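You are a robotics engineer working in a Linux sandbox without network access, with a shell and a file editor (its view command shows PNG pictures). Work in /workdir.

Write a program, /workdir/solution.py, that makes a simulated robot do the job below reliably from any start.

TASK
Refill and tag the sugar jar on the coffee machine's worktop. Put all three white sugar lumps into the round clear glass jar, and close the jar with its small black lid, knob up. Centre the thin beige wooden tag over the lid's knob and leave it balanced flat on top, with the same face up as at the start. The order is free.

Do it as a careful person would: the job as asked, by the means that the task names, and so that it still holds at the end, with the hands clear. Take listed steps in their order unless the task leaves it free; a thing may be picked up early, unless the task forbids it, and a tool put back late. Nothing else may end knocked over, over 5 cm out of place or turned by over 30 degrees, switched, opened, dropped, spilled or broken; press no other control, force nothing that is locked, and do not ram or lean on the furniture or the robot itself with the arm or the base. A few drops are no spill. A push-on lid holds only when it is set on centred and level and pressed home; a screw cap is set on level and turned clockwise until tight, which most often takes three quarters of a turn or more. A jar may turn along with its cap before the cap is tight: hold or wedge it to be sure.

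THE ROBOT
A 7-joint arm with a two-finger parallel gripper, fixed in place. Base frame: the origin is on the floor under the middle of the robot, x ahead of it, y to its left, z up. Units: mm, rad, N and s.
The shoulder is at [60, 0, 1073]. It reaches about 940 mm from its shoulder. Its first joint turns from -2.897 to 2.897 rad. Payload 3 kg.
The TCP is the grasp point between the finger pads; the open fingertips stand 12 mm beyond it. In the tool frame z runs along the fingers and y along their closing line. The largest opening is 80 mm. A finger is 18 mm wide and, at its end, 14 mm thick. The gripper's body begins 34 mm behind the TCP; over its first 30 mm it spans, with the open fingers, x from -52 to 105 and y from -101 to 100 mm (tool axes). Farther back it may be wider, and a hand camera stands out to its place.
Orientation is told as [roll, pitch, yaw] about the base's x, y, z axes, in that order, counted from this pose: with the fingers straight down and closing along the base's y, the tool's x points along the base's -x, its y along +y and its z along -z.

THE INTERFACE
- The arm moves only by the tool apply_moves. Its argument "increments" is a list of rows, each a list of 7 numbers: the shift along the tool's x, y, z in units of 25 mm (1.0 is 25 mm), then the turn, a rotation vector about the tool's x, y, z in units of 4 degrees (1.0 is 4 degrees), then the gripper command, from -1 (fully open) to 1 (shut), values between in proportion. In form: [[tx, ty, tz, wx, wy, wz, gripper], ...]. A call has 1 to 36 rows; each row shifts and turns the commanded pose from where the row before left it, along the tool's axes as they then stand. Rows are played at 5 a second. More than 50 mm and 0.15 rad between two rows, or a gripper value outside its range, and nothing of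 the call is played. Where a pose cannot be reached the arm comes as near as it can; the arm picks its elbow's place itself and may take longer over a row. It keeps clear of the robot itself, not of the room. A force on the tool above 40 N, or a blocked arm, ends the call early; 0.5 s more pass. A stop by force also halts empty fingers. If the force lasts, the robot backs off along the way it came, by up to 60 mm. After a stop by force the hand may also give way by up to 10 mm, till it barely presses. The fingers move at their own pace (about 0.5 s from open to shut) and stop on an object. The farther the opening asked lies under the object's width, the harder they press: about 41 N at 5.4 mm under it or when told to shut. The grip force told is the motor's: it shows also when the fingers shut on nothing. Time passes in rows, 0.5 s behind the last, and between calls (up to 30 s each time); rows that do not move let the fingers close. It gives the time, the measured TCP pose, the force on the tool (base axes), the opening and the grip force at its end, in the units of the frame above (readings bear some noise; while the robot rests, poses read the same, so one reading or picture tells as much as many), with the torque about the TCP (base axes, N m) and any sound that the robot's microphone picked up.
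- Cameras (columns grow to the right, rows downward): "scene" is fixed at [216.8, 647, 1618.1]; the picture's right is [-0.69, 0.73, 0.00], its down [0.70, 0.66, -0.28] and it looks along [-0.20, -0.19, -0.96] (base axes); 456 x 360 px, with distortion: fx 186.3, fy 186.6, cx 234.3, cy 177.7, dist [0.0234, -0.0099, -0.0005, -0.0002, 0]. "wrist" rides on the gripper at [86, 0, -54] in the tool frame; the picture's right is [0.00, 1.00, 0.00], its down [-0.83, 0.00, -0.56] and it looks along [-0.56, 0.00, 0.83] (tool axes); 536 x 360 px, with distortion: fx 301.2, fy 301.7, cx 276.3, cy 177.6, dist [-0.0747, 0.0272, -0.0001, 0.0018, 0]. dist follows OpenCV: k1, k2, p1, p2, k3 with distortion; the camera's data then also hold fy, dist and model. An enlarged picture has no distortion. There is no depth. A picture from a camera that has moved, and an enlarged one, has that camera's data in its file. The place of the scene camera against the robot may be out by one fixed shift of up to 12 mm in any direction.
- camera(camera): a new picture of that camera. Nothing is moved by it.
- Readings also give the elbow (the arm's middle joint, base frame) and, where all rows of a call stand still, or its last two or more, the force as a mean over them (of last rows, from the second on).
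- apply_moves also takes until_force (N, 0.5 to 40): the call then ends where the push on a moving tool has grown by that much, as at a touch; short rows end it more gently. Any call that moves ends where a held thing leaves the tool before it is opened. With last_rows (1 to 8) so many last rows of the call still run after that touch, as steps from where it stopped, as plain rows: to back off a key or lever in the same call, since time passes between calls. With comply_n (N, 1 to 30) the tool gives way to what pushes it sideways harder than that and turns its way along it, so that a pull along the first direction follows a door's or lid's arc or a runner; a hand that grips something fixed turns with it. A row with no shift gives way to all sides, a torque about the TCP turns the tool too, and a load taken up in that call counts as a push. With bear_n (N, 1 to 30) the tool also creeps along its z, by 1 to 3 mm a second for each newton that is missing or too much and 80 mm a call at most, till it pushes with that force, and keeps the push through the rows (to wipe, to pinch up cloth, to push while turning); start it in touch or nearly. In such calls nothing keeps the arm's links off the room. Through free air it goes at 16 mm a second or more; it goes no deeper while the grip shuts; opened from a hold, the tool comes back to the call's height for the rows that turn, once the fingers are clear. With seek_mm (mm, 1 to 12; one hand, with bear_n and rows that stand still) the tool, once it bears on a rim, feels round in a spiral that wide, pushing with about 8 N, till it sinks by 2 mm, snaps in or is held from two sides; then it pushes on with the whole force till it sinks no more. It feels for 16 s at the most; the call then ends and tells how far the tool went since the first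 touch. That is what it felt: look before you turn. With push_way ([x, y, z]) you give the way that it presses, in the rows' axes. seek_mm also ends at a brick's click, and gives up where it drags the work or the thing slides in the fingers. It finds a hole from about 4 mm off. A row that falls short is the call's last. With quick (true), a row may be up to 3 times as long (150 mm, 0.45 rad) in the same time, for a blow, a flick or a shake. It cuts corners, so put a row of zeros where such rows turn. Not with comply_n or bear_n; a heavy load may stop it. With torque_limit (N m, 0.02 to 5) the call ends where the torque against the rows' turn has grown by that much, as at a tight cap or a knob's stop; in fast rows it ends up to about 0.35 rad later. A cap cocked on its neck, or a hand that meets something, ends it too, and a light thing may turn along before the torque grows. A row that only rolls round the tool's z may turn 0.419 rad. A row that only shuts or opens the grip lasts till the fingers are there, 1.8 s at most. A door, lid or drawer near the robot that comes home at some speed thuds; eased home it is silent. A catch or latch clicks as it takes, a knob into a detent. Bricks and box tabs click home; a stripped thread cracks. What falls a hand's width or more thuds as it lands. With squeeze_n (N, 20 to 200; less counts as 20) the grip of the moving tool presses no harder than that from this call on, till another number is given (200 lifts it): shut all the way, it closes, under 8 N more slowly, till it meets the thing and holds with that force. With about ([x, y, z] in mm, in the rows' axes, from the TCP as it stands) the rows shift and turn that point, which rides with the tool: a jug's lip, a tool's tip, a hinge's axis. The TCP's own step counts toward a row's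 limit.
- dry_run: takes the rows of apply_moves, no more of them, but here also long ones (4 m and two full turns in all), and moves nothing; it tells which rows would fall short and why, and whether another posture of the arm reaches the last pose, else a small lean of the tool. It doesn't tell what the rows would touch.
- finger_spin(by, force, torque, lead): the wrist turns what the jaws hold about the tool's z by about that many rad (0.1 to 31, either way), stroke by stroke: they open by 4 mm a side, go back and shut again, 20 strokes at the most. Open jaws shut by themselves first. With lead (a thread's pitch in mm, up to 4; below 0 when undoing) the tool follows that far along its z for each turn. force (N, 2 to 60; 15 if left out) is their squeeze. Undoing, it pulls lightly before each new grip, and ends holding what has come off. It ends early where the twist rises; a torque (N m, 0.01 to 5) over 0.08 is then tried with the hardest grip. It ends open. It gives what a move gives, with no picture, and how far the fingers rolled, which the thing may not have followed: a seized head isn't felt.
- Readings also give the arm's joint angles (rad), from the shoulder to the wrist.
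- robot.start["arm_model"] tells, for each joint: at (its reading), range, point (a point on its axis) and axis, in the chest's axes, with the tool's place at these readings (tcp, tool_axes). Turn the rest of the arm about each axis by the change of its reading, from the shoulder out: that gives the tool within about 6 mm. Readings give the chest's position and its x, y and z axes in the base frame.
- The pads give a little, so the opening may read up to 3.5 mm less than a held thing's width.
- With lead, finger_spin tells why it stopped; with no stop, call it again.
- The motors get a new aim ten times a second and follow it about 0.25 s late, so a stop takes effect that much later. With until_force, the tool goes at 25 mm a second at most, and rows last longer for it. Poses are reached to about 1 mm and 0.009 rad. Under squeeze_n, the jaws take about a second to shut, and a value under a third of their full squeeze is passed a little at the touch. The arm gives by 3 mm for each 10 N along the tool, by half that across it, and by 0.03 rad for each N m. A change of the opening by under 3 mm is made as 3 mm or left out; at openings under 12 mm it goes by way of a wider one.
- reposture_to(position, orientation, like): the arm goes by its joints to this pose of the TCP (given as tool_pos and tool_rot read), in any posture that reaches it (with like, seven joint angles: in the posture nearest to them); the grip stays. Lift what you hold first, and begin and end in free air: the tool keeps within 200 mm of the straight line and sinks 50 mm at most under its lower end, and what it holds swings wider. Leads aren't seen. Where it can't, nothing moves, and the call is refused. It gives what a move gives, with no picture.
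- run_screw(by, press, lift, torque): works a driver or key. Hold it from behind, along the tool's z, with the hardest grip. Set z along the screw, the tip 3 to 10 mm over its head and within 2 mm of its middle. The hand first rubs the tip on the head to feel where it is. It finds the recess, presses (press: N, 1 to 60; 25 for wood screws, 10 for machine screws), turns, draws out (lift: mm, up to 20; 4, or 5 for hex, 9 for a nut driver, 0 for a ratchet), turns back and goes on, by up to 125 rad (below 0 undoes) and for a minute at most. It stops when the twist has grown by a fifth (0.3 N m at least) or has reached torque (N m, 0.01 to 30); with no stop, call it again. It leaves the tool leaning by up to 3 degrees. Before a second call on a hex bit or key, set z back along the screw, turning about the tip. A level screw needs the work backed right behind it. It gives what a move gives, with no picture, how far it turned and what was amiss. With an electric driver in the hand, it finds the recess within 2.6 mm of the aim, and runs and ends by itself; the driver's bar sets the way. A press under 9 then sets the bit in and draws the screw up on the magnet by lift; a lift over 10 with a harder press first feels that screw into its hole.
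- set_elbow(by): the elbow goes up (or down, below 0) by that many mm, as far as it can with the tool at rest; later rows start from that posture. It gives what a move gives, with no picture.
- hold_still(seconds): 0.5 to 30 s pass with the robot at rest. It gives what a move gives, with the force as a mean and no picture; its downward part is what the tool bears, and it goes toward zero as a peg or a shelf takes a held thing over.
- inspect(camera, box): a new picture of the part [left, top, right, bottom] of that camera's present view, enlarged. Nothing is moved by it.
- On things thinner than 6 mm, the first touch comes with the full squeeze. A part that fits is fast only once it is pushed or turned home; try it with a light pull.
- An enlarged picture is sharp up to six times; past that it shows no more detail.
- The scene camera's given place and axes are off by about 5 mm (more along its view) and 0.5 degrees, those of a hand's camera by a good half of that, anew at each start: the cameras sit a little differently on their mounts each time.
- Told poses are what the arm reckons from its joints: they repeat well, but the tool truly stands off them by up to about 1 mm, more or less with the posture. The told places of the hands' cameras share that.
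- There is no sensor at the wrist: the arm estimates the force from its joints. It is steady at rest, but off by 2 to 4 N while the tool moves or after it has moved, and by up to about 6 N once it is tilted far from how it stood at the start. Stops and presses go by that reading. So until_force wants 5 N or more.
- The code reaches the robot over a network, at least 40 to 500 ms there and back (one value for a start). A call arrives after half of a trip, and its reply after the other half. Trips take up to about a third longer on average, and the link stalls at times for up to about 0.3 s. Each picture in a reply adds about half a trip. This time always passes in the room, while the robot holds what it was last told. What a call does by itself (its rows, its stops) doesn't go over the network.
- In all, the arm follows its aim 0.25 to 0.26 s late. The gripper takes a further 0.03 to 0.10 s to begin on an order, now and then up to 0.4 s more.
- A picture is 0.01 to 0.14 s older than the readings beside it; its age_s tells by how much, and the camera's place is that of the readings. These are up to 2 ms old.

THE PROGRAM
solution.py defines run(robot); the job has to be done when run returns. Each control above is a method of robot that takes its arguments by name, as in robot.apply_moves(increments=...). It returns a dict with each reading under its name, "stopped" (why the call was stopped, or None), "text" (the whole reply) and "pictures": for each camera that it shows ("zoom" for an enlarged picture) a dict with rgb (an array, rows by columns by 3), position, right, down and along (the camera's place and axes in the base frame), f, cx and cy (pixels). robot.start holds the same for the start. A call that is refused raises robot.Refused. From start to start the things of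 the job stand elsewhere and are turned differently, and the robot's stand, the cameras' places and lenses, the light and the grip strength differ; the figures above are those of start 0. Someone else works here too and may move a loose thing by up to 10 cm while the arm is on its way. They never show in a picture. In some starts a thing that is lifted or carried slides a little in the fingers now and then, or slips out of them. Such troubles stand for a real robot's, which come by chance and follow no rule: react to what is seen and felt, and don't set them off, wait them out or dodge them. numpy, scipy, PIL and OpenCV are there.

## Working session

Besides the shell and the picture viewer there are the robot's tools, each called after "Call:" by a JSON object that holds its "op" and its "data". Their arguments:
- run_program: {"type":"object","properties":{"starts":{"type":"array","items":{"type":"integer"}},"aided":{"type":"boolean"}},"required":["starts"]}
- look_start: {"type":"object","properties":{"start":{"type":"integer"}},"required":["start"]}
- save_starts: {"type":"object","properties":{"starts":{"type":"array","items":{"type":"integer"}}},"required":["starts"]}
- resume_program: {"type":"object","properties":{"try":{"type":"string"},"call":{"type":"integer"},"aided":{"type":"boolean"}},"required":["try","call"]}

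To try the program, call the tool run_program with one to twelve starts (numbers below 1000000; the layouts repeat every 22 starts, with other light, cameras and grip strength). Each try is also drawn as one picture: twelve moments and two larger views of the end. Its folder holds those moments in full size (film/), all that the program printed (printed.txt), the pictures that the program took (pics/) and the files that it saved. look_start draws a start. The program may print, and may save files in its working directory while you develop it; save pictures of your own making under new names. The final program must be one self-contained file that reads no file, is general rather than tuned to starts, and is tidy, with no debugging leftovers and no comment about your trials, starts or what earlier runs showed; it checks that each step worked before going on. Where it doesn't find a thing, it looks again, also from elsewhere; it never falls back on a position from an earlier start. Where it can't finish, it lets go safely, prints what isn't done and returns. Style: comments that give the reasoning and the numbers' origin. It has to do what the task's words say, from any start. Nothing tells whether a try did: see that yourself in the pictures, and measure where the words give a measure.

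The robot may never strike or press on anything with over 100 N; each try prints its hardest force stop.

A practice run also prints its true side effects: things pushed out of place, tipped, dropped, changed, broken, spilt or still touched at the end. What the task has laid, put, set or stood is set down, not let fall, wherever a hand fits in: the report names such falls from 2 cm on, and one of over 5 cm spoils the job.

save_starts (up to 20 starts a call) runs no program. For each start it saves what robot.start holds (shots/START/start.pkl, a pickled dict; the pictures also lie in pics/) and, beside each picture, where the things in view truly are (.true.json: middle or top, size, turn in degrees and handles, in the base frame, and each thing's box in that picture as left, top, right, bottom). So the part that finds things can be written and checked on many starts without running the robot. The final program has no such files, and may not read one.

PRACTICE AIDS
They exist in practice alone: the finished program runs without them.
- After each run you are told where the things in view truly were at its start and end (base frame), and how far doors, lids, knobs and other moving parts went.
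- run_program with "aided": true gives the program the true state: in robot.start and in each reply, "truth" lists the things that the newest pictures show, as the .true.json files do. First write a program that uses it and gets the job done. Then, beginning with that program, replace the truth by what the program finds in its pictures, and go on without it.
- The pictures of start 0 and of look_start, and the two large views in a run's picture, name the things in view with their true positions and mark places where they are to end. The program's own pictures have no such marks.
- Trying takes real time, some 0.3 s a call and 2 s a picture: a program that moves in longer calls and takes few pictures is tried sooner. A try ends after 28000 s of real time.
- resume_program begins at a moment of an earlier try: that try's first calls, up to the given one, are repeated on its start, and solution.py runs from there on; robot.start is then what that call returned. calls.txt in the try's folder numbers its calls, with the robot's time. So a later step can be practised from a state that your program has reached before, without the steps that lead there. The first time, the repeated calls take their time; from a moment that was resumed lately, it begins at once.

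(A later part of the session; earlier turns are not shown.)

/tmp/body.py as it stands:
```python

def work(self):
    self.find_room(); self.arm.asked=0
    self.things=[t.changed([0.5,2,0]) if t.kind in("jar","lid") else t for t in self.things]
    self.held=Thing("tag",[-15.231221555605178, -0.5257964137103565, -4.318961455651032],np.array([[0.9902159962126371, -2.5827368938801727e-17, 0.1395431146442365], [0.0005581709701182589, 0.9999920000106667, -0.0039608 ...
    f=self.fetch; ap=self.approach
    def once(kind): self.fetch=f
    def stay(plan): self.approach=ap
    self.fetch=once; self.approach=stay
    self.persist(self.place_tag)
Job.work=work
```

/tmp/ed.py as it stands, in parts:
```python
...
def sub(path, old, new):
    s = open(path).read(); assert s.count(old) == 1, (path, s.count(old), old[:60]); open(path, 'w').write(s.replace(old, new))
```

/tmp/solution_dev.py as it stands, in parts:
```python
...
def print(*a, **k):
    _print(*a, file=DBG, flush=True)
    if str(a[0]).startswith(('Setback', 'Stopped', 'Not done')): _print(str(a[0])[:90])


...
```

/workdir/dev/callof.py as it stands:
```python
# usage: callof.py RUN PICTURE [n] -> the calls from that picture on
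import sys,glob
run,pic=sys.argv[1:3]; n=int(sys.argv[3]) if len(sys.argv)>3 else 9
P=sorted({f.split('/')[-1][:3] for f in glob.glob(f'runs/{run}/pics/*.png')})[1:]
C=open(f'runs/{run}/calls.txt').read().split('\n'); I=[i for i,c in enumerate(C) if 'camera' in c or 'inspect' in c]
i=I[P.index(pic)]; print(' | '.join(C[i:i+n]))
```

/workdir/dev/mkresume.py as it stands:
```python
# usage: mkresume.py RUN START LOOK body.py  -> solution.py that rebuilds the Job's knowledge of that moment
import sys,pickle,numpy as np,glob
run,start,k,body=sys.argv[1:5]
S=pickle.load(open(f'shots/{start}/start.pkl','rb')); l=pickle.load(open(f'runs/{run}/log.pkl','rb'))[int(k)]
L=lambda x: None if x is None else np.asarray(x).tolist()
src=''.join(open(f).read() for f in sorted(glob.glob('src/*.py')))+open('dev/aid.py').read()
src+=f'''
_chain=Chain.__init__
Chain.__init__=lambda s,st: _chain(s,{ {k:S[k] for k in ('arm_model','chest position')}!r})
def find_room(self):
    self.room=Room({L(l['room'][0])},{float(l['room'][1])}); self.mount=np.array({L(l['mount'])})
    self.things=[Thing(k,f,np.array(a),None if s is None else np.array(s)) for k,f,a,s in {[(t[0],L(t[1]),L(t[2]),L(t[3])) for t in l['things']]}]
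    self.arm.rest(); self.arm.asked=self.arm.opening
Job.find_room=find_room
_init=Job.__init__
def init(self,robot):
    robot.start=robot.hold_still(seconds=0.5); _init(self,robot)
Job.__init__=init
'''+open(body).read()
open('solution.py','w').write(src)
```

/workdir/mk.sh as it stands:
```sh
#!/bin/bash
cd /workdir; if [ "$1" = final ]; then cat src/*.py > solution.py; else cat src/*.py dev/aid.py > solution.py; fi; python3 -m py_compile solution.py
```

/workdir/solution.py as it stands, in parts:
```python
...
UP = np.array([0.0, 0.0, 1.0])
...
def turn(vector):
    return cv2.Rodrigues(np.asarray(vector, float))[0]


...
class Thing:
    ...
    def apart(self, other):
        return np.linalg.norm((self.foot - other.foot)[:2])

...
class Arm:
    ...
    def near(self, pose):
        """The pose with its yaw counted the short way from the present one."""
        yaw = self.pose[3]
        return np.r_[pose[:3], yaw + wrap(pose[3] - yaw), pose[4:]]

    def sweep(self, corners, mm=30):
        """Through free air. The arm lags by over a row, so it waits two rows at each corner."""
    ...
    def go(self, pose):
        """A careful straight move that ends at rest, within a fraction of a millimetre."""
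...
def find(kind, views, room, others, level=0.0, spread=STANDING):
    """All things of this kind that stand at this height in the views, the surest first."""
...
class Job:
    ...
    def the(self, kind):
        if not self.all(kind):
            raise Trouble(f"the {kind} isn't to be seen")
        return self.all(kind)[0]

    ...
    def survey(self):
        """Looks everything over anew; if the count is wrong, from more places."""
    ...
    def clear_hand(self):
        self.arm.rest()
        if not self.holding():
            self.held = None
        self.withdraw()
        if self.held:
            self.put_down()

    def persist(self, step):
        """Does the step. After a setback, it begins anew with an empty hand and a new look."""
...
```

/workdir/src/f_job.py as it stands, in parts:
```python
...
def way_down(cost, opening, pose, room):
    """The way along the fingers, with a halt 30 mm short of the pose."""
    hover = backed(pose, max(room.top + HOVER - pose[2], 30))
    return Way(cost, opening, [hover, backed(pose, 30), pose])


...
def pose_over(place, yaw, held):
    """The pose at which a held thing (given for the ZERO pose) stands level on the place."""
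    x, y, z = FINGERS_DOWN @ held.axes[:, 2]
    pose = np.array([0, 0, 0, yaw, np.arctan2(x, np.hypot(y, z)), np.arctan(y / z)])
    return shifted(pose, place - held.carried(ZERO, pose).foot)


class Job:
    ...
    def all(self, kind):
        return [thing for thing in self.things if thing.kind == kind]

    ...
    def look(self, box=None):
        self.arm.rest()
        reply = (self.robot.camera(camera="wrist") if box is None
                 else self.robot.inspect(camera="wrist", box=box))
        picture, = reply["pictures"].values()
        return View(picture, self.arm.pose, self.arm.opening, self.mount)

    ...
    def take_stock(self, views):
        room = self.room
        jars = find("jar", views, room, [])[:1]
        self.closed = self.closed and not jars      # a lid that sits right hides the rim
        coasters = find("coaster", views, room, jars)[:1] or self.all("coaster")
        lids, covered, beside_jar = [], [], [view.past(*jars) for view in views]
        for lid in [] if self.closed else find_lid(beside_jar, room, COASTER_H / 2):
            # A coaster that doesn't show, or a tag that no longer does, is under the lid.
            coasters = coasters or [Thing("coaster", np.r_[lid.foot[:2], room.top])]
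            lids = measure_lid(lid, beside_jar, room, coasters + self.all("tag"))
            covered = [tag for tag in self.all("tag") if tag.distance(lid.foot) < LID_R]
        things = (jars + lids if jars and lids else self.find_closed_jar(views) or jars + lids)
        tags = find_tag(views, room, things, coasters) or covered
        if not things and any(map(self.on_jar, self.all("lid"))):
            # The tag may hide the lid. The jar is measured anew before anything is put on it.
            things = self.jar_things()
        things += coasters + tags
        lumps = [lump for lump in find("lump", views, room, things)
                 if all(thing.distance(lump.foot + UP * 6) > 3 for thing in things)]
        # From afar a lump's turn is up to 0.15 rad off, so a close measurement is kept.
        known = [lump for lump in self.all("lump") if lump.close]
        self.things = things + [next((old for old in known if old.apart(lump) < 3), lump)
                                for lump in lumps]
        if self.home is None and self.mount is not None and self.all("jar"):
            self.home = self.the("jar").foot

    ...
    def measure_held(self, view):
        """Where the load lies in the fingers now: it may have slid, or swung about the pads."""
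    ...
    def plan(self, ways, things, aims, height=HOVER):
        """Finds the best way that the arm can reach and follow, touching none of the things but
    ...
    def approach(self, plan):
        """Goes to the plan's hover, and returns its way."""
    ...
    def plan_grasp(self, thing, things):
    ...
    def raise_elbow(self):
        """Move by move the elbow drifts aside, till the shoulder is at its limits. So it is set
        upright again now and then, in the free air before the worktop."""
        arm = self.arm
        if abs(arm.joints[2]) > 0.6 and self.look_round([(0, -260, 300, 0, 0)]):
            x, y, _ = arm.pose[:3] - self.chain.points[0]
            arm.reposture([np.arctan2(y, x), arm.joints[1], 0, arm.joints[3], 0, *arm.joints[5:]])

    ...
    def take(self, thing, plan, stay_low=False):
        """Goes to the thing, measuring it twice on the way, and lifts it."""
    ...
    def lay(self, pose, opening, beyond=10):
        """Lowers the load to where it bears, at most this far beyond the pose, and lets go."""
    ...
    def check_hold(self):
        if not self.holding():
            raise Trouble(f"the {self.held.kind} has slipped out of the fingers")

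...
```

```bash
cd /workdir && ls shots | tr '\n' ' '; ls runs/062_start197/pics | tr '\n' ' ' | cut -c1-1200; echo; python3 dev/callof.py 062_start197 201 3; sed -n 155,185p runs/062_start197/calls.txt | cut -c1-160; ls /tmp/*.py | head -50
```

```text
0 1 10 1000 1001 1002 1003 1004 1005 1006 1007 1008 1009 1010 1011 1012 1013 1014 1015 1016 1017 11 12 13 139 14 144 15 153 16 17 173 18 185 19 2 20 21 22 23 24 25 26 27 28 29 3 30 31 32 33 34 35 36 37 38 39 4 5 6 7 71 8 9 94 000_scene.json 000_scene.png 000_wrist.json 000_wrist.png 004_wrist.json 004_wrist.png 007_zoom.json 007_zoom.png 011_wrist.json 011_wrist.png 016_wrist.json 016_wrist.png 021_wrist.json 021_wrist.png 026_wrist.json 026_wrist.png 031_wrist.json 031_wrist.png 035_wrist.json 035_wrist.png 040_wrist.json 040_wrist.png 045_wrist.json 045_wrist.png 052_wrist.json 052_wrist.png 059_wrist.json 059_wrist.png 073_wrist.json 073_wrist.png 080_wrist.json 080_wrist.png 092_wrist.json 092_wrist.png 099_wrist.json 099_wrist.png 115_wrist.json 115_wrist.png 121_wrist.json 121_wrist.png 131_wrist.json 131_wrist.png 138_wrist.json 138_wrist.png 147_wrist.json 147_wrist.png 154_wrist.json 154_wrist.png 163_wrist.json 163_wrist.png 167_wrist.json 167_wrist.png 171_wrist.json 171_wrist.png 176_wrist.json 176_wrist.png 181_wrist.json 181_wrist.png 188_wrist.json 188_wrist.png 201_wrist.json 201_wrist.png 205_wrist.json 205_wrist.png 210_wrist.json 210_wrist.png 214_wrist.json 214_wrist.png 221_wrist.json 221_wrist.png 227_wrist.json 227_wrist.png 232_wrist.json 232_wrist.png 236_wrist.json 236_wrist.png 241_wrist.json 241_wrist.png 247_wrist.json 247_wrist.png 254_wrist.json 254_wrist.png 258_wrist.jso

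169 285.4 s camera | 170 285.6 s dry_run | 171 288.0 s apply_moves
155 263.1 s hold_still
156 264.2 s hold_still
157 264.2 s camera
158 265.3 s apply_moves
159 266.4 s hold_still
160 270.1 s apply_moves
161 272.4 s apply_moves
162 273.7 s apply_moves
163 275.6 s apply_moves
164 276.7 s hold_still
165 280.6 s apply_moves
166 280.7 s dry_run
167 284.3 s apply_moves
168 285.4 s hold_still
169 285.4 s camera
170 285.6 s dry_run
171 288.0 s apply_moves
172 289.1 s hold_still
173 289.1 s camera
174 289.3 s dry_run
175 292.9 s apply_moves
176 294.0 s hold_still
177 294.0 s camera
178 301.2 s apply_moves
179 305.6 s apply_moves
180 306.7 s hold_still
181 306.8 s camera
182 310.9 s apply_moves
183 312.0 s hold_still
184 312.8 s apply_moves
185 313.9 s hold_still
/tmp/body.py
/tmp/d6.py
/tmp/d6b.py
/tmp/diag.py
/tmp/e1.py
/tmp/e2.py
/tmp/e3.py
/tmp/e4.py
/tmp/e5.py
/tmp/e6.py
/tmp/ed.py
/tmp/exp.py
/tmp/final_v9.py
/tmp/g200.py
/tmp/l197.py
/tmp/r173.py
/tmp/r173b.py
/tmp/sol_before.py
/tmp/solution_dev.py
/tmp/t.py
/tmp/v.py
```

Call:
{"op": "save_starts", "data": {"starts": [197]}}

```text
shots/197: start.pkl, pics/000_scene.true.json, pics/000_wrist.true.json
```

```bash
cd /workdir && cp -r src src_v15 && cat > /tmp/body197.py <<'EOF'
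def work(self):
    self.find_room()
    self.filled = 3
    self.home = self.the("jar").foot
    self.things = [t for t in self.things if t.kind != "lid"]
    self.clear_hand(); self.survey()
    self.persist(self.close_jar)
    if self.closed: self.persist(self.place_tag)
Job.work = work
EOF
python3 dev/mkresume.py 064_start197 197 27 /tmp/body197.py && python3 -m py_compile solution.py && echo ok
```

```text
ok
```

Call:
{"op": "resume_program", "data": {"try": "062_start197", "call": 163, "aided": true}}

```text
start 197: the program ran to its end; ended at 697 s after 252 calls; force stops 0; side effects: none; picture: runs/066_start197/film.png
truly, at the start (base frame, mm): sugar lump jar middle [301.0, 628.0, 962.0], turned -3.0 degrees; sugar jar lid middle [608.0, 311.0, 941.0], turned -45.0 degrees; wooden jar tag middle [513.0, 379.0, 917.0], turned -154.0 degrees
truly, at the end (base frame, mm): sugar lump middle [279.0, 626.0, 927.0], turned -145.0 degrees; sugar lump jar middle [301.0, 629.0, 962.0], turned -2.0 degrees; sugar lump middle [298.0, 628.0, 927.0], turned -165.0 degrees; sugar lump middle [322.0, 640.0, 927.0], turned 152.0 degrees; sugar jar lid middle [302.0, 629.0, 1022.0], turned -55.0 degrees; wooden jar tag middle [302.0, 629.0, 1042.0], turned -180.0 degrees; brew button middle [418.0, 517.0, 1114.0], slid to -0.0 (shut 0.0, open 3.0); brewer pod lid middle [475.0, 546.0, 1190.0], turned to -0.0 degrees (shut 0.0, open 85.0); brewer cup size dial middle [550.0, 511.0, 1119.0], turned to 0.0 degrees (shut 0.0, open 90.0); pod coffee brewer middle [537.0, 608.0, 1043.0], turned -45.0 degrees
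truly, parts that move: brewer pod lid turns from 0 (shut) to 85 (open) degrees: -0 at the start, -0 to -0 on the way, -0 at the end; brewer cup size dial turns from 0 (shut) to 90 (open) degrees: 0 at the start, 0 to 0 on the way, 0 at the end; range front left knob turns from 0 (shut) to 270 (open) degrees: 0 at the start, 0 to 0 on the way, 0 at the end; coffee corner cupboard right door turns from 0 (shut) to 100 (open) degrees: 0 at the start, 0 to 0 on the way, 0 at the end; range back left knob turns from 0 (shut) to 270 (open) degrees: 0 at the start, 0 to 0 on the way, 0 at the end; brew button slides from 0 (shut) to 3 (open) mm: -0 at the start, -0 to -0 on the way, -0 at the end
Setback: the arm stopped in row 4: the held thing left the tool; the commanded pose is now
Setback: the arm stopped in row 4: the held thing left the tool; the commanded pose is now
Setback: the lid is no longer where it was.
Setback: the arm stopped in row 18: the held thing left the tool; the commanded pose is no
```

```bash
cd /workdir && cat runs/066_start197/dbg.txt | cut -c1-210 | sed -n 1,75p
```

```text
[16|2|296s] take_stock: jar[-181.4    8.1    0. ] y0 t0.0 s1.00; lid[275.5 -59.8   6.3] y45 t12.0 s1.44; coaster[260.2   1.   -0. ] y-0 t0.0 s0.67; tag[145.4 -18.1   0. ] y71 t0.0 s1.00
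[18|2|308s] approach: [276.6 -65.1  38.3] [0. 0. 0.] open 36 q3 -0.15
[20|3|310s] confirm: lid[275.1 -59.3   6.5] y45 t11.9 s1.43 err[ 2.2  4.  11.1] truetilt 13
[26|4|318s] confirm: lid[275.7 -59.4   6.4] y45 t12.4 s1.22 err[ 2.6  3.5 11. ] truetilt 13
  [33] stop: stopped in row 4: the held thing left the tool; the commanded pose is  [573.2, 253.5, 983.5] w 0.0 []
Setback: the arm stopped in row 4: the held thing left the tool; the commanded pose is now the measured one.
  TRUTH new place: lid [278.5 -68.7  -4.6] tilt 11 (look 5)
[47|7|347s] take_stock: jar[-181.3    8.1    0. ] y0 t0.0 s1.00; lid[277.5 -64.6   5.7] y45 t10.3 s1.43; coaster[260.4   1.2  -0. ] y0 t0.0 s0.67; tag[145.4 -18.1   0. ] y71 t0.0 s1.00
[49|7|358s] approach: [279.  -69.   37.7] [0. 0. 0.] open 36 q3 -0.13
[51|8|359s] confirm: lid[277.6 -64.7   5.6] y45 t10.4 s1.45 err[ 2.2  3.5 10.2] truetilt 11
[57|9|367s] confirm: lid[277.6 -64.6   5.6] y45 t10.4 s1.26 err[ 2.2  3.5 10.2] truetilt 11
  [64] stop: stopped in row 4: the held thing left the tool; the commanded pose is  [570.5, 249.2, 983.4] w 0.0 []
Setback: the arm stopped in row 4: the held thing left the tool; the commanded pose is now the measured one.
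[78|12|397s] take_stock: jar[-181.4    8.     0. ] y0 t0.0 s1.00; lid[276.3 -58.4   0. ] y45 t0.0 s1.38; coaster[-168.4   89.     0. ] y0 t0.0 s0.65; tag[145.2 -18.    0. ] y71 t0.0 s1.00
[80|12|408s] approach: [276.3 -58.4  32. ] [0. 0. 0.] open 36 q3 0.00
[82|13|409s] confirm: lid[275.3 -57.9   0. ] y45 t0.0 s1.28 err[3.3 4.9 4.6] truetilt 13
Setback: the lid is no longer where it was.
[102|17|437s] take_stock: jar[-181.    8.    0.] y-0 t0.0 s1.00; lid[275.3 -59.8   6.2] y45 t11.5 s1.43; coaster[260.3   1.6  -0. ] y0 t0.0 s0.70; tag[145.2 -18.1   0. ] y71 t0.0 s1.00
[104|17|449s] approach: [276.7 -64.8  38.2] [-30.   0.   0.] open 36 q3 0.09
[106|18|450s] confirm: lid[275.2 -59.3   6.3] y45 t13.2 s1.37 err[ 2.3  3.9 10.9] truetilt 13
[112|19|458s] confirm: lid[275.1 -59.5   6.2] y45 t12.8 s1.30 err[ 2.1  3.8 10.8] truetilt 13
[119|19|470s] take: lid w 17.2
[121|19|482s] approach: [-179.9    9.1  121.1] [-45.    9.1   0.2] open 36 q3 0.45
  TRUTH in hand: lid [-4.5  0.3 33.7] tilt 1 w 17.0 (look 20)
   match [-0.  -0.   0.6] [0. 1. 0.] 0.44
[123|20|484s] measure_held: [-3.5  0.  32. ] tilt 9.1 s0.00 err[-0.6 -0.3  1.9] truetilt 1
[123|20|484s] measure_jar: True jar[-180.5    6.9    0. ] y0 t0.0 s1.00 err[ 0.1 -0.1  0.6] truetilt 0
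  TRUTH in hand: lid [-3.9  0.3 33.4] tilt 1 w 17.0 (look 21)
   match [ 0.2 -0.   0.4] [ 0.   1.4 -0. ] 0.49
[129|21|491s] measure_held: [-3.5  0.  32. ] tilt 9.1 s0.00 err[-0.1 -0.3  1.5] truetilt 1
  [130] stop: stopped in row 22: the force on the tool changed by as much as was ask [303.4, 629.1, 1036.4] w 17.0 []
[130|21|497s] set_on_jar: -0.3
  TRUTH new place: lid [-179.9    7.7   88.4] tilt 0 (look 22)
[135|22|502s] measure_jar: True lid[-180.8    7.5   89. ] y45 t0.0 s0.68 err[-0.7  0.5  0.6] truetilt 0
[137|22|509s] approach: [145.2 -18.1  12. ] [-19.   0.   0.] open 62 q3 0.16
[139|23|510s] confirm: tag[145.9 -18.    0. ] y71 t0.0 s1.00 err[0.5 0.8 0.6] truetilt 0
[149|24|527s] confirm: tag[146.1 -17.9  -0. ] y71 t0.0 s1.00 err[0.7 0.7 0.6] truetilt 0
  [158] stop: stopped in row 14: the force on the tool changed by as much as was ask [513.3, 379.8, 927.9] w 62.0 []
[160|24|544s] take: tag w 47.0
  [161] stop: stopped in row 18: the held thing left the tool; the commanded pose is [518.5, 367.3, 956.8] w 23.0 []
Setback: the arm stopped in row 18: the held thing left the tool; the commanded pose is now the measured one.
  TRUTH new place: tag [156.8 -30.9  -0.6] tilt 0 (look 25)
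[175|27|568s] take_stock: jar[-180.7    7.7    0. ] y45 t0.0 s0.00; lid[-180.7    7.7   89. ] y45 t0.0 s0.67; coaster[260.3   2.3  -0. ] y-0 t0.0 s0.86; tag[155.8 -30.6   0. ] y168 t0.0 s1.00
reposture [1.05, -0.7, 0.0, 2.29, 0.0, 1.51, 0.01] [0.953, -0.634, 0.072, 2.299, 0.042, 1.47, 0.232] [ 0.4 -0.1 -0.5 -0.  -0.   0. ] None
[182|28|583s] approach: [155.8 -30.6  12. ] [77.7  0.   0. ] open 62 q3 -0.27
[184|29|584s] confirm: tag[155.6 -30.8   0. ] y168 t0.0 s1.00 err[-0.7  0.9  0.6] truetilt 0
[190|30|593s] confirm: tag[155.8 -30.9  -0. ] y168 t0.0 s0.96 err[-0.7  0.7  0.6] truetilt 0
[199|30|608s] take: tag w 47.0
[200|30|610s] approach: [215.4 -11.8  20.4] [107.5  -0.   -0. ] open 62 q3 -0.21
  TRUTH in hand: tag [ 0.5 -0.1 13.3] tilt 0 w 47.0 (look 31)
   match [ 0.2  0.  -0.6] [-0.  -0.4  0. ] 0.65
[202|31|611s] measure_held: [ 0.3 -0.  11.8] tilt 0.4 s0.00 err[-0.2 -0.1  1.5] truetilt 0
[202|31|611s] confirm: coaster[261.4   2.3  -0. ] y-0 t0.0 s0.84
[211|31|630s] approach: [203.1 -15.8  12. ] [107.2   0.    0. ] open 56 q3 -0.25
  TRUTH new place: tag [217.5 -10.9   7.4] tilt 0 (look 32)
[213|32|632s] confirm: tag[216.7 -11.5   8. ] y-163 t0.0 s1.00 err[-1.   0.2  0.6] truetilt 0
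[219|33|641s] confirm: tag[216.2 -11.5   8. ] y-163 t0.0 s0.79 err[-1.4  0.5  0.6] truetilt 0
  [228] stop: stopped in row 13: the force on the tool changed by as much as was ask [555.3, 341.0, 928.0] w 56.0 []
[230|33|657s] take: tag w 47.0
[233|33|672s] approach: [-170.8   17.5  129.4] [-45.   -0.2  -0.1] open 62 q3 -0.14
  TRUTH in hand: tag [14.4 -0.2  8.7] tilt 3 w 47.0 (look 34)
   match [ 0.8 -0.   1.6] [ 0.  -3.3  0. ] 0.66
[235|34|673s] measure_held: [14.7  0.   5.9] tilt 3.1 s0.00 err[-0.3  0.2  2.8] truetilt 3
[235|34|673s] measure_jar: True lid[-180.6    7.2   89. ] y45 t0.0 s1.00 err[-0.7  0.1  0.6] truetilt 0
  TRUTH in hand: tag [14.9  0.1  6.8] tilt 0 w 47.0 (look 35)
   match [ 0.1  0.  -0.7] [ 0.  -0.9  0. ] 0.66
[241|35|678s] measure_held: [14.8  0.   5.2] tilt 3.9 s0.00 err[ 0.2 -0.1  1.6] truetilt 0
[241|35|678s] measure_jar: True lid[-180.4    7.1   89. ] y45 t0.0 s0.88 err[-0.7 -0.   0.6] truetilt 0
  [242] stop: stopped in row 20: the force on the tool changed by as much as was ask [316.9, 629.6, 1045.9] w 47.0 []
[242|35|684s] set_on_jar: 1.1
  TRUTH new place: tag [-179.9    7.7  124.4] tilt 0 (look 36)
[248|36|693s] confirm: tag[-180.3    8.   125. ] y45 t0.0 s1.00 err[0.  0.5 0.6] truetilt 0
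[252|37|697s] confirm: tag[-181.7    8.5  125. ] y45 t0.0 s1.00 err[-0.6  1.8  0.6] truetilt 0
cpu 40.936405817
END 
```

```bash
cd /workdir && python3 - <<'EOF'
import glob,re,numpy as np
T=[];F=[]
for f in sorted(glob.glob('runs/*/dbg.txt')):
    L=[l for l in open(f) if 'take_stock' in l]
    C=[(re.search(r'coaster\[\s*(-?[\d.]+)\s+(-?[\d.]+)[^\]]*\] y\S+ t\S+ s([\d.]+)',l)) for l in L]
    C=[tuple(map(float,c.groups())) for c in C if c]
    if not C: continue
    m=np.median(np.array(C)[:,:2],0)
    for c in C:
        (T if np.hypot(c[0]-m[0],c[1]-m[1])<25 else F).append((c[2],f,c))
print(len(T),np.percentile([t[0] for t in T],[0,1,5,10,25,50,100]))
for x in F: print(x)
EOF
```

```text
447 [0.61   0.6438 0.71   0.75   0.81   0.87   1.    ]
(0.65, 'runs/066_start197/dbg.txt', (-168.4, 89.0, 0.65))
```

```bash
cd /workdir && python3 - <<'EOF'
exec(open('/tmp/ed.py').read())
sub('src/f_job.py','''        coasters = find("coaster", views, room, jars)[:1] or self.all("coaster")
''','''        # The jar's foot may look as much like the coaster as that does when it is half covered.
        known = self.all("coaster")
        coasters = [coaster for coaster in find("coaster", views, room, jars)
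                    if coaster.score > 0.72 or all(coaster.apart(old) < 20 for old in known)]
        coasters = coasters[:1] or known
''')
EOF
cat > /tmp/body_lean.py <<'EOF'

def work(self):
    self.find_room()
    self.filled = 3 - len(self.all("lump"))
    room = self.room
    def cycle(kind, bearing, dist):
        def step():
            self.raise_elbow()
            lid = self.the("lid")
            self.take(lid, self.plan_grasp(lid, self.things))
            flat = self.the(kind)
            place = flat.foot + turn(UP * (room.yaw + np.radians(bearing)))[:, 0] * dist
            place[2] = room.top + (8 if kind == "coaster" else 4)
            hand = self.arm.pose
            ways = [way_down(abs(d), 36, pose_over(place, room.facing + d, self.held), room) for d in (0, 0.5, -0.5)]
            way = self.approach(self.plan(ways, self.things, self.all("coaster") + self.all("tag")))
            view = self.look(); self.check_hold(); self.measure_held(view)
            *entry, last = way.poses
            for pose in entry[1:]: self.arm.go(pose)
            self.lay(last, 36, 2)
            self.arm.sweep([self.arm.near(p) for p in entry[::-1]], 10)
            self.things = [t for t in self.things if t.kind != "lid"]
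            print('=== laid', kind, bearing, dist)
            self.survey()
        self.persist(step)
    for c in CASES: cycle(*c)
    self.persist(self.close_jar)
Job.work = work
CASES = [("coaster", -90, 62), ("coaster", 180, 60), ("coaster", -135, 72), ("coaster", 135, 66), ("coaster", -60, 57), ("coaster", 180, 78)]
EOF
./mk.sh && cat /tmp/body_lean.py >> solution.py && python3 -m py_compile solution.py; grep -L Setback runs/057*/printed.txt runs/062*/printed.txt | tr '\n' ' '
```

```text
runs/057_start181/printed.txt runs/057_start182/printed.txt runs/057_start183/printed.txt runs/057_start186/printed.txt runs/057_start187/printed.txt runs/057_start188/printed.txt runs/057_start189/printed.txt runs/057_start190/printed.txt runs/057_start191/printed.txt runs/062_start192/printed.txt runs/062_start194/printed.txt runs/062_start196/printed.txt runs/062_start199/printed.txt runs/062_start202/printed.txt runs/062_start203/printed.txt 
```

Call:
{"op": "run_program", "data": {"starts": [181,190], "aided": true}}

```text
start 181: the program ran to its end; ended at 721 s after 345 calls; force stops 0; side effects: none; picture: runs/067_start181/film.png
truly, at the start (base frame, mm): sugar lump middle [480.0, 377.0, 921.0], turned 99.0 degrees; sugar lump jar middle [270.0, 618.0, 962.0], turned -43.0 degrees; sugar lump middle [538.0, 368.0, 921.0], turned -172.0 degrees; sugar lump middle [423.0, 626.0, 921.0], turned 18.0 degrees; sugar jar lid middle [679.0, 382.0, 941.0], turned -45.0 degrees; wooden jar tag middle [573.0, 446.0, 917.0], turned -46.0 degrees; cork coaster middle [679.0, 382.0, 919.0], turned -45.0 degrees
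truly, at the end (base frame, mm): sugar lump middle [480.0, 377.0, 921.0], turned 99.0 degrees; sugar lump jar middle [270.0, 618.0, 962.0], turned -43.0 degrees; sugar lump middle [538.0, 368.0, 921.0], turned -172.0 degrees; sugar lump middle [423.0, 626.0, 921.0], turned 18.0 degrees; sugar jar lid middle [271.0, 619.0, 1022.0], turned -130.0 degrees; wooden jar tag middle [573.0, 447.0, 917.0], turned -46.0 degrees; brew button middle [489.0, 588.0, 1114.0], slid to -0.0 (shut 0.0, open 3.0); brewer pod lid middle [546.0, 616.0, 1190.0], turned to -0.0 degrees (shut 0.0, open 85.0); pod coffee brewer middle [608.0, 679.0, 1043.0], turned -45.0 degrees; brewer water tank middle [677.0, 748.0, 1033.0], turned -45.0 degrees
truly, parts that move: brew button slides from 0 (shut) to 3 (open) mm: -0 at the start, -0 to -0 on the way, -0 at the end; brewer pod lid turns from 0 (shut) to 85 (open) degrees: -0 at the start, -0 to -0 on the way, -0 at the end; brewer cup size dial turns from 0 (shut) to 90 (open) degrees: 0 at the start, 0 to 0 on the way, 0 at the end; range front left knob turns from 0 (shut) to 270 (open) degrees: 0 at the start, 0 to 0 on the way, 0 at the end; range back left knob turns from 0 (shut) to 270 (open) degrees: 0 at the start, 0 to 0 on the way, 0 at the end
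Setback: the hand finds no room.
Not done: only 0 of the lumps are known to be in the jar.
Not done: the tag isn't on the knob.

start 190: the program ran to its end; ended at 858 s after 385 calls; force stops 0; side effects: none; picture: runs/067_start190/film.png
truly, at the start (base frame, mm): sugar lump middle [183.0, 541.0, 921.0], turned 99.0 degrees; sugar lump jar middle [131.0, 616.0, 962.0], turned 21.0 degrees; sugar lump middle [247.0, 430.0, 921.0], turned 173.0 degrees; sugar lump middle [489.0, 258.0, 921.0], turned 141.0 degrees; sugar jar lid middle [573.0, 347.0, 941.0], turned -45.0 degrees; wooden jar tag middle [421.0, 374.0, 917.0], turned 164.0 degrees; brew button middle [383.0, 553.0, 1114.0], slid to -0.0 (shut 0.0, open 3.0); brewer pod lid middle [439.0, 581.0, 1190.0], turned to -0.0 degrees (shut 0.0, open 85.0); brewer cup size dial middle [514.0, 546.0, 1119.0], turned to 0.0 degrees (shut 0.0, open 90.0)
truly, at the end (base frame, mm): sugar lump middle [183.0, 541.0, 921.0], turned 99.0 degrees; sugar lump jar middle [131.0, 616.0, 962.0], turned 21.0 degrees; sugar jar lid middle [130.0, 615.0, 1022.0], turned -47.0 degrees; wooden jar tag middle [421.0, 374.0, 917.0], turned 164.0 degrees; brewer pod lid middle [439.0, 581.0, 1190.0], turned to -0.0 degrees (shut 0.0, open 85.0); pod coffee brewer middle [502.0, 644.0, 1043.0], turned -45.0 degrees; brewer cup size dial middle [514.0, 546.0, 1119.0], turned to 0.0 degrees (shut 0.0, open 90.0)
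truly, parts that move: brew button slides from 0 (shut) to 3 (open) mm: -0 at the start, -0 to -0 on the way, -0 at the end; brewer pod lid turns from 0 (shut) to 85 (open) degrees: -0 at the start, -0 to -0 on the way, -0 at the end; brewer cup size dial turns from 0 (shut) to 90 (open) degrees: 0 at the start, 0 to 0 on the way, 0 at the end; range front left knob turns from 0 (shut) to 270 (open) degrees: 0 at the start, 0 to 0 on the way, 0 at the end; range back left knob turns from 0 (shut) to 270 (open) degrees: 0 at the start, 0 to 0 on the way, 0 at the end
Setback: the hand finds no room.
Setback: the hand finds no room.
Not done: only 0 of the lumps are known to be in the jar.
Not done: the tag isn't on the knob.
```

```bash
cd /workdir && for r in 181 190; do grep -E "Setback|TRUTH new|===|stop:|take:|confirm|measure_held|set_on|take_stock" runs/067_start$r/dbg.txt | sed -E 's/take_stock: .*(lid\[[^;]*;) *(coaster\[[^;]*;)?.*/stock \1 \2/' | cut -c1-140 | awk '!/confirm/ || (++n%2==0)'; echo; done
```

```text
[22|5|29s] stock lid[259.   -2.3   8. ] y45 t0.0 s1.35; coaster[258.9  -1.   -0. ] y0 t0.0 s0.87;
[30|7|44s] stock lid[259.8  -0.2   8. ] y45 t0.0 s1.41; coaster[260.5   0.7  -0. ] y-0 t0.0 s0.91;
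[40|9|71s] confirm: lid[260.1  -0.4   8. ] y45 t0.0 s1.34 err[-0.  -0.6  0.4] truetilt 0
[47|9|86s] take: lid w 17.0
[50|10|90s] measure_held: [ 0.4  0.  32. ] tilt 0.1 s0.00 err[0.2 0.  1.2] truetilt 0
=== laid coaster -90 62
  TRUTH new place: lid [259.9 -66.4  -2.4] tilt 14 (look 11)
[69|13|129s] stock lid[260.1 -61.9   6.4] y44 t12.0 s1.61; coaster[259.7   0.3  -0. ] y0 t0.0 s0.70;
[79|15|151s] confirm: lid[260.5 -61.7   6.4] y44 t13.2 s1.27 err[3.8 2.9 8.8] truetilt 14
[86|15|166s] take: lid w 17.2
[89|16|170s] measure_held: [-3.3  0.  31.1] tilt 5.4 s0.00 err[-0.4  0.3  2.9] truetilt 1
=== laid coaster 180 60
  TRUTH new place: lid [196.1  -0.1   0.6] tilt 8 (look 17)
[112|19|217s] stock lid[197.8  -0.4   7.2] y45 t7.1 s1.23; coaster[259.8   1.   -0. ] y0 t0.0 s0.77;
[120|21|237s] confirm: lid[198.8  -0.6   7.2] y45 t7.6 s1.08 err[ 1.5 -2.3  6.6] truetilt 8
[127|21|252s] take: lid w 17.5
[130|22|255s] measure_held: [ 0.1  0.  31.3] tilt 0.9 s0.00 err[-0.7 -1.2  0.5] truetilt 2
=== laid coaster -135 72
  TRUTH new place: lid [207.5 -52.4  -3.4] tilt 11 (look 23)
[149|25|294s] stock lid[209.5 -50.2   5.1] y45 t10.0 s1.41; coaster[259.7   0.7  -0. ] y-0 t0.0 s0.78;
[159|27|315s] confirm: lid[210.1 -50.1   4.8] y45 t11.1 s1.16 err[ 3.4 -0.3  8.2] truetilt 11
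[166|27|330s] take: lid w 17.2
[169|28|334s] measure_held: [-3.3  0.  31.7] tilt 7.9 s0.00 err[-0.4 -0.   1.3] truetilt 1
=== laid coaster 135 66
  TRUTH new place: lid [211.5  49.5  -4.4] tilt 12 (look 29)
[192|31|381s] stock lid[213.8  47.9   6. ] y45 t10.7 s1.13; coaster[260.1   1.5  -0. ] y0 t0.0 s0.73;
[202|33|407s] confirm: lid[214.5  46.1   6.2] y45 t11.4 s1.01 err[-0.3 -4.5 10.6] truetilt 12
[207|33|420s] take: lid w 17.2
[210|34|424s] measure_held: [ 3.6  0.  31.4] tilt 7.5 s0.00 err[-1.1 -1.4  2.3] truetilt 2
=== laid coaster -60 57
  TRUTH new place: lid [293.1 -50.1  -6.4] tilt 17 (look 35)
[227|37|461s] stock lid[290.1 -46.1   7.8] y45 t16.1 s1.58; coaster[260.5   1.1  -0. ] y0 t0.0 s0.66;
[242|40|488s] confirm: lid[290.1 -46.    7.9] y45 t16.1 s1.32 err[ 0.8  4.9 14.3] truetilt 17
[247|40|501s] take: lid w 17.2
Setback: the hand finds no room.
  [260] stop: stopped in row 25: the force on the tool changed by as much as was ask [412.4, 481.7, 946.9] w 17.0 []
  TRUTH new place: lid [  -1.6 -120.7   -0.4] tilt 0 (look 42)
[274|44|555s] stock lid[  -0.8 -120.2    0. ] y45 t0.0 s1.45; coaster[260.4   1.3  -0. ] y0 t0.0 s0.84;
[284|46|576s] confirm: lid[  -1.  -120.4    0. ] y45 t0.0 s1.21 err[ 0.7 -0.2  0.4] truetilt 0
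[291|46|591s] take: lid w 16.8
[294|47|598s] measure_held: [-0.3  0.  31. ] tilt 0.1 s0.00 err[0.7 0.4 1.2] truetilt 0
=== laid coaster 180 78
  TRUTH new place: lid [179.8   4.9  -5.4] tilt 13 (look 48)
[313|50|637s] stock lid[182.8   1.7   6.4] y45 t11.7 s1.09; coaster[260.4   1.3  -0. ] y-0 t0.0 s0.79;
[323|52|661s] confirm: lid[182.5  -0.2   6.4] y45 t11.7 s0.94 err[-1.7 -5.5 11.8] truetilt 13
[330|52|675s] take: lid w 17.0
[335|53|701s] measure_held: [-5.5  0.  32.6] tilt 3.7 s0.00 err[2.  1.9 6.1] truetilt 10
[339|54|707s] measure_held: [-5.5  0.  32.6] tilt 3.7 s0.00 err[ 0.7 -0.2  1.1] truetilt 2
  [340] stop: stopped in row 23: the force on the tool changed by as much as was ask [269.4, 616.5, 1036.7] w 17.0 []
[340|54|714s] set_on_jar: -0.6
  TRUTH new place: lid [-196.1 -121.8   88.6] tilt 0 (look 55)

[12|2|16s] stock lid[264.5  -3.3   8. ] y45 t0.0 s1.45; coaster[265.3  -1.5   0. ] y-0 t0.0 s0.86;
[24|5|38s] stock lid[259.9   0.2   8. ] y45 t0.0 s1.44; coaster[260.8   1.3   0. ] y-0 t0.0 s0.88;
[34|7|70s] confirm: lid[260.7   0.8   8. ] y45 t0.0 s1.35 err[-0.3  0.   0.2] truetilt 0
[41|7|88s] take: lid w 17.2
[44|8|91s] measure_held: [ 0.   0.  32.6] tilt 0.3 s0.00 err[-0.1  0.2  0.4] truetilt 0
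=== laid coaster -90 62
  TRUTH new place: lid [262.5 -65.4  -6.2] tilt 14 (look 9)
[63|11|131s] stock lid[261.5 -62.    6.3] y45 t11.8 s1.71; coaster[260.5   1.1  -0. ] y0 t0.0 s0.66;
[73|13|155s] confirm: lid[261.4 -61.7   6.3] y45 t12.0 s1.37 err[ 1.9  3.4 12.5] truetilt 14
[78|13|168s] take: lid w 17.3
Setback: the hand finds no room.
  [88] stop: stopped in row 34: the force on the tool changed by as much as was ask [301.4, 517.9, 948.0] w 17.2 []
  TRUTH new place: lid [-50.1 -68.9  -0.2] tilt 0 (look 15)
[102|17|222s] stock lid[-50.5 -69.4   0. ] y45 t0.0 s1.50; coaster[260.5   1.3  -0. ] y0 t0.0 s0.83;
[112|19|244s] confirm: lid[-49.8 -69.2   0. ] y45 t0.0 s1.17 err[-0.  -0.4  0.2] truetilt 0
[119|19|259s] take: lid w 17.0
[122|20|267s] measure_held: [ 0.7  0.  32.1] tilt 0.1 s0.00 err[-0.2 -0.   0.1] truetilt 0
=== laid coaster 180 60
  TRUTH new place: lid [195.8   0.9  -5.2] tilt 15 (look 21)
[141|23|308s] stock lid[200.3   0.9   6.7] y46 t13.5 s1.43; coaster[260.5   1.5  -0. ] y0 t0.0 s0.80;
[151|25|332s] confirm: lid[201.1   1.    7. ] y46 t13.2 s1.23 err[ 3.8 -3.6 12.2] truetilt 15
[158|25|348s] take: lid w 17.0
[161|26|351s] measure_held: [ 0.9  0.  32. ] tilt 0.7 s0.00 err[0.4 1.  2. ] truetilt 1
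  [166] stop: stopped in row 33: the force on the tool changed by as much as was ask [502.5, 349.4, 956.0] w 17.0 []
=== laid coaster -135 72
  TRUTH new place: lid [208.  -50.7  -4.2] tilt 10 (look 27)
[180|29|391s] stock lid[208.7 -48.7   5.1] y45 t9.1 s1.41; coaster[261.6   1.2  -0. ] y-0 t0.0 s0.74;
[190|31|414s] confirm: lid[209.7 -48.5   5. ] y45 t10.3 s1.11 err[2.8 0.3 9.2] truetilt 10
[197|31|430s] take: lid w 17.0
[200|32|434s] measure_held: [-2.7  0.  32. ] tilt 6.6 s0.00 err[-0.6  1.   1.4] truetilt 1
=== laid coaster 135 66
  TRUTH new place: lid [213.4  49.7  -5.2] tilt 12 (look 33)
[223|35|485s] stock lid[216.1  46.5   6.3] y45 t10.7 s1.15; coaster[261.7   1.8  -0. ] y0 t0.0 s0.76;
[237|37|519s] confirm: lid[216.4  48.6   5.9] y45 t11.4 s1.00 err[ 1.3 -2.9 11.2] truetilt 12
[244|37|535s] take: lid w 17.0
[247|38|543s] measure_held: [-4.4  0.  32.2] tilt 10.7 s0.00 err[-0.7  1.   1.8] truetilt 2
=== laid coaster -60 57
  TRUTH new place: lid [294.2 -53.3  -5.2] tilt 16 (look 39)
[266|41|583s] stock lid[291.4 -49.    7.2] y45 t13.0 s1.73; coaster[262.5   1.8  -0. ] y-0 t0.0 s0.68;
[281|44|610s] confirm: lid[291.4 -48.7   7.1] y45 t14.9 s1.37 err[ 1.3  5.2 12.4] truetilt 16
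[288|44|626s] take: lid w 17.0
Setback: the hand finds no room.
  [298] stop: stopped in row 34: the force on the tool changed by as much as was ask [302.1, 517.0, 947.6] w 17.0 []
[312|48|680s] stock lid[-49.1 -68.1   0. ] y45 t0.0 s1.45; coaster[262.5   1.9  -0. ] y0 t0.0 s0.89;
[322|50|702s] confirm: lid[-48.  -68.3   0. ] y45 t0.0 s1.16 err[ 1.  -0.   0.2] truetilt 0
[329|50|718s] take: lid w 17.3
[332|51|726s] measure_held: [ 0.3  0.  31.9] tilt 0.4 s0.00 err[ 0.4  1.  -0.1] truetilt 0
  [337] stop: stopped in row 33: the force on the tool changed by as much as was ask [519.2, 401.7, 954.8] w 17.3 []
=== laid coaster 180 78
  TRUTH new place: lid [182.4   0.2  -4.2] tilt 10 (look 52)
[351|54|766s] stock lid[185.7   0.3   4.7] y45 t8.6 s1.27; coaster[262.4   1.8  -0. ] y-0 t0.0 s0.83;
[361|56|791s] confirm: lid[185.5   1.4   4.3] y46 t9.5 s1.21 err[ 3.1 -1.3  8.5] truetilt 10
[368|56|804s] take: lid w 17.3
[373|57|835s] measure_held: [-2.   0.  32.1] tilt 5.0 s0.00 err[-0.   1.1  2.7] truetilt 3
[379|58|844s] measure_held: [-2.   0.  32.1] tilt 5.0 s0.00 err[0.7 1.1 2.1] truetilt 3
  [380] stop: stopped in row 21: the force on the tool changed by as much as was ask [131.2, 616.9, 1035.8] w 17.3 []
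[380|58|850s] set_on_jar: -0.6
  TRUTH new place: lid [-241.6 -123.8   88.8] tilt 0 (look 59)
```

```bash
cd /workdir && rm -rf src_v15 && cp -r src src_v15 && awk 'length>100' src/*.py; ./mk.sh final && wc -l solution.py && python3 -m pyflakes solution.py 2>&1 | head; md5sum solution.py
```

```text
2022 solution.py
python3.13: No module named pyflakes
bbae1823d37db10eb20fabea255e3b25  solution.py
```

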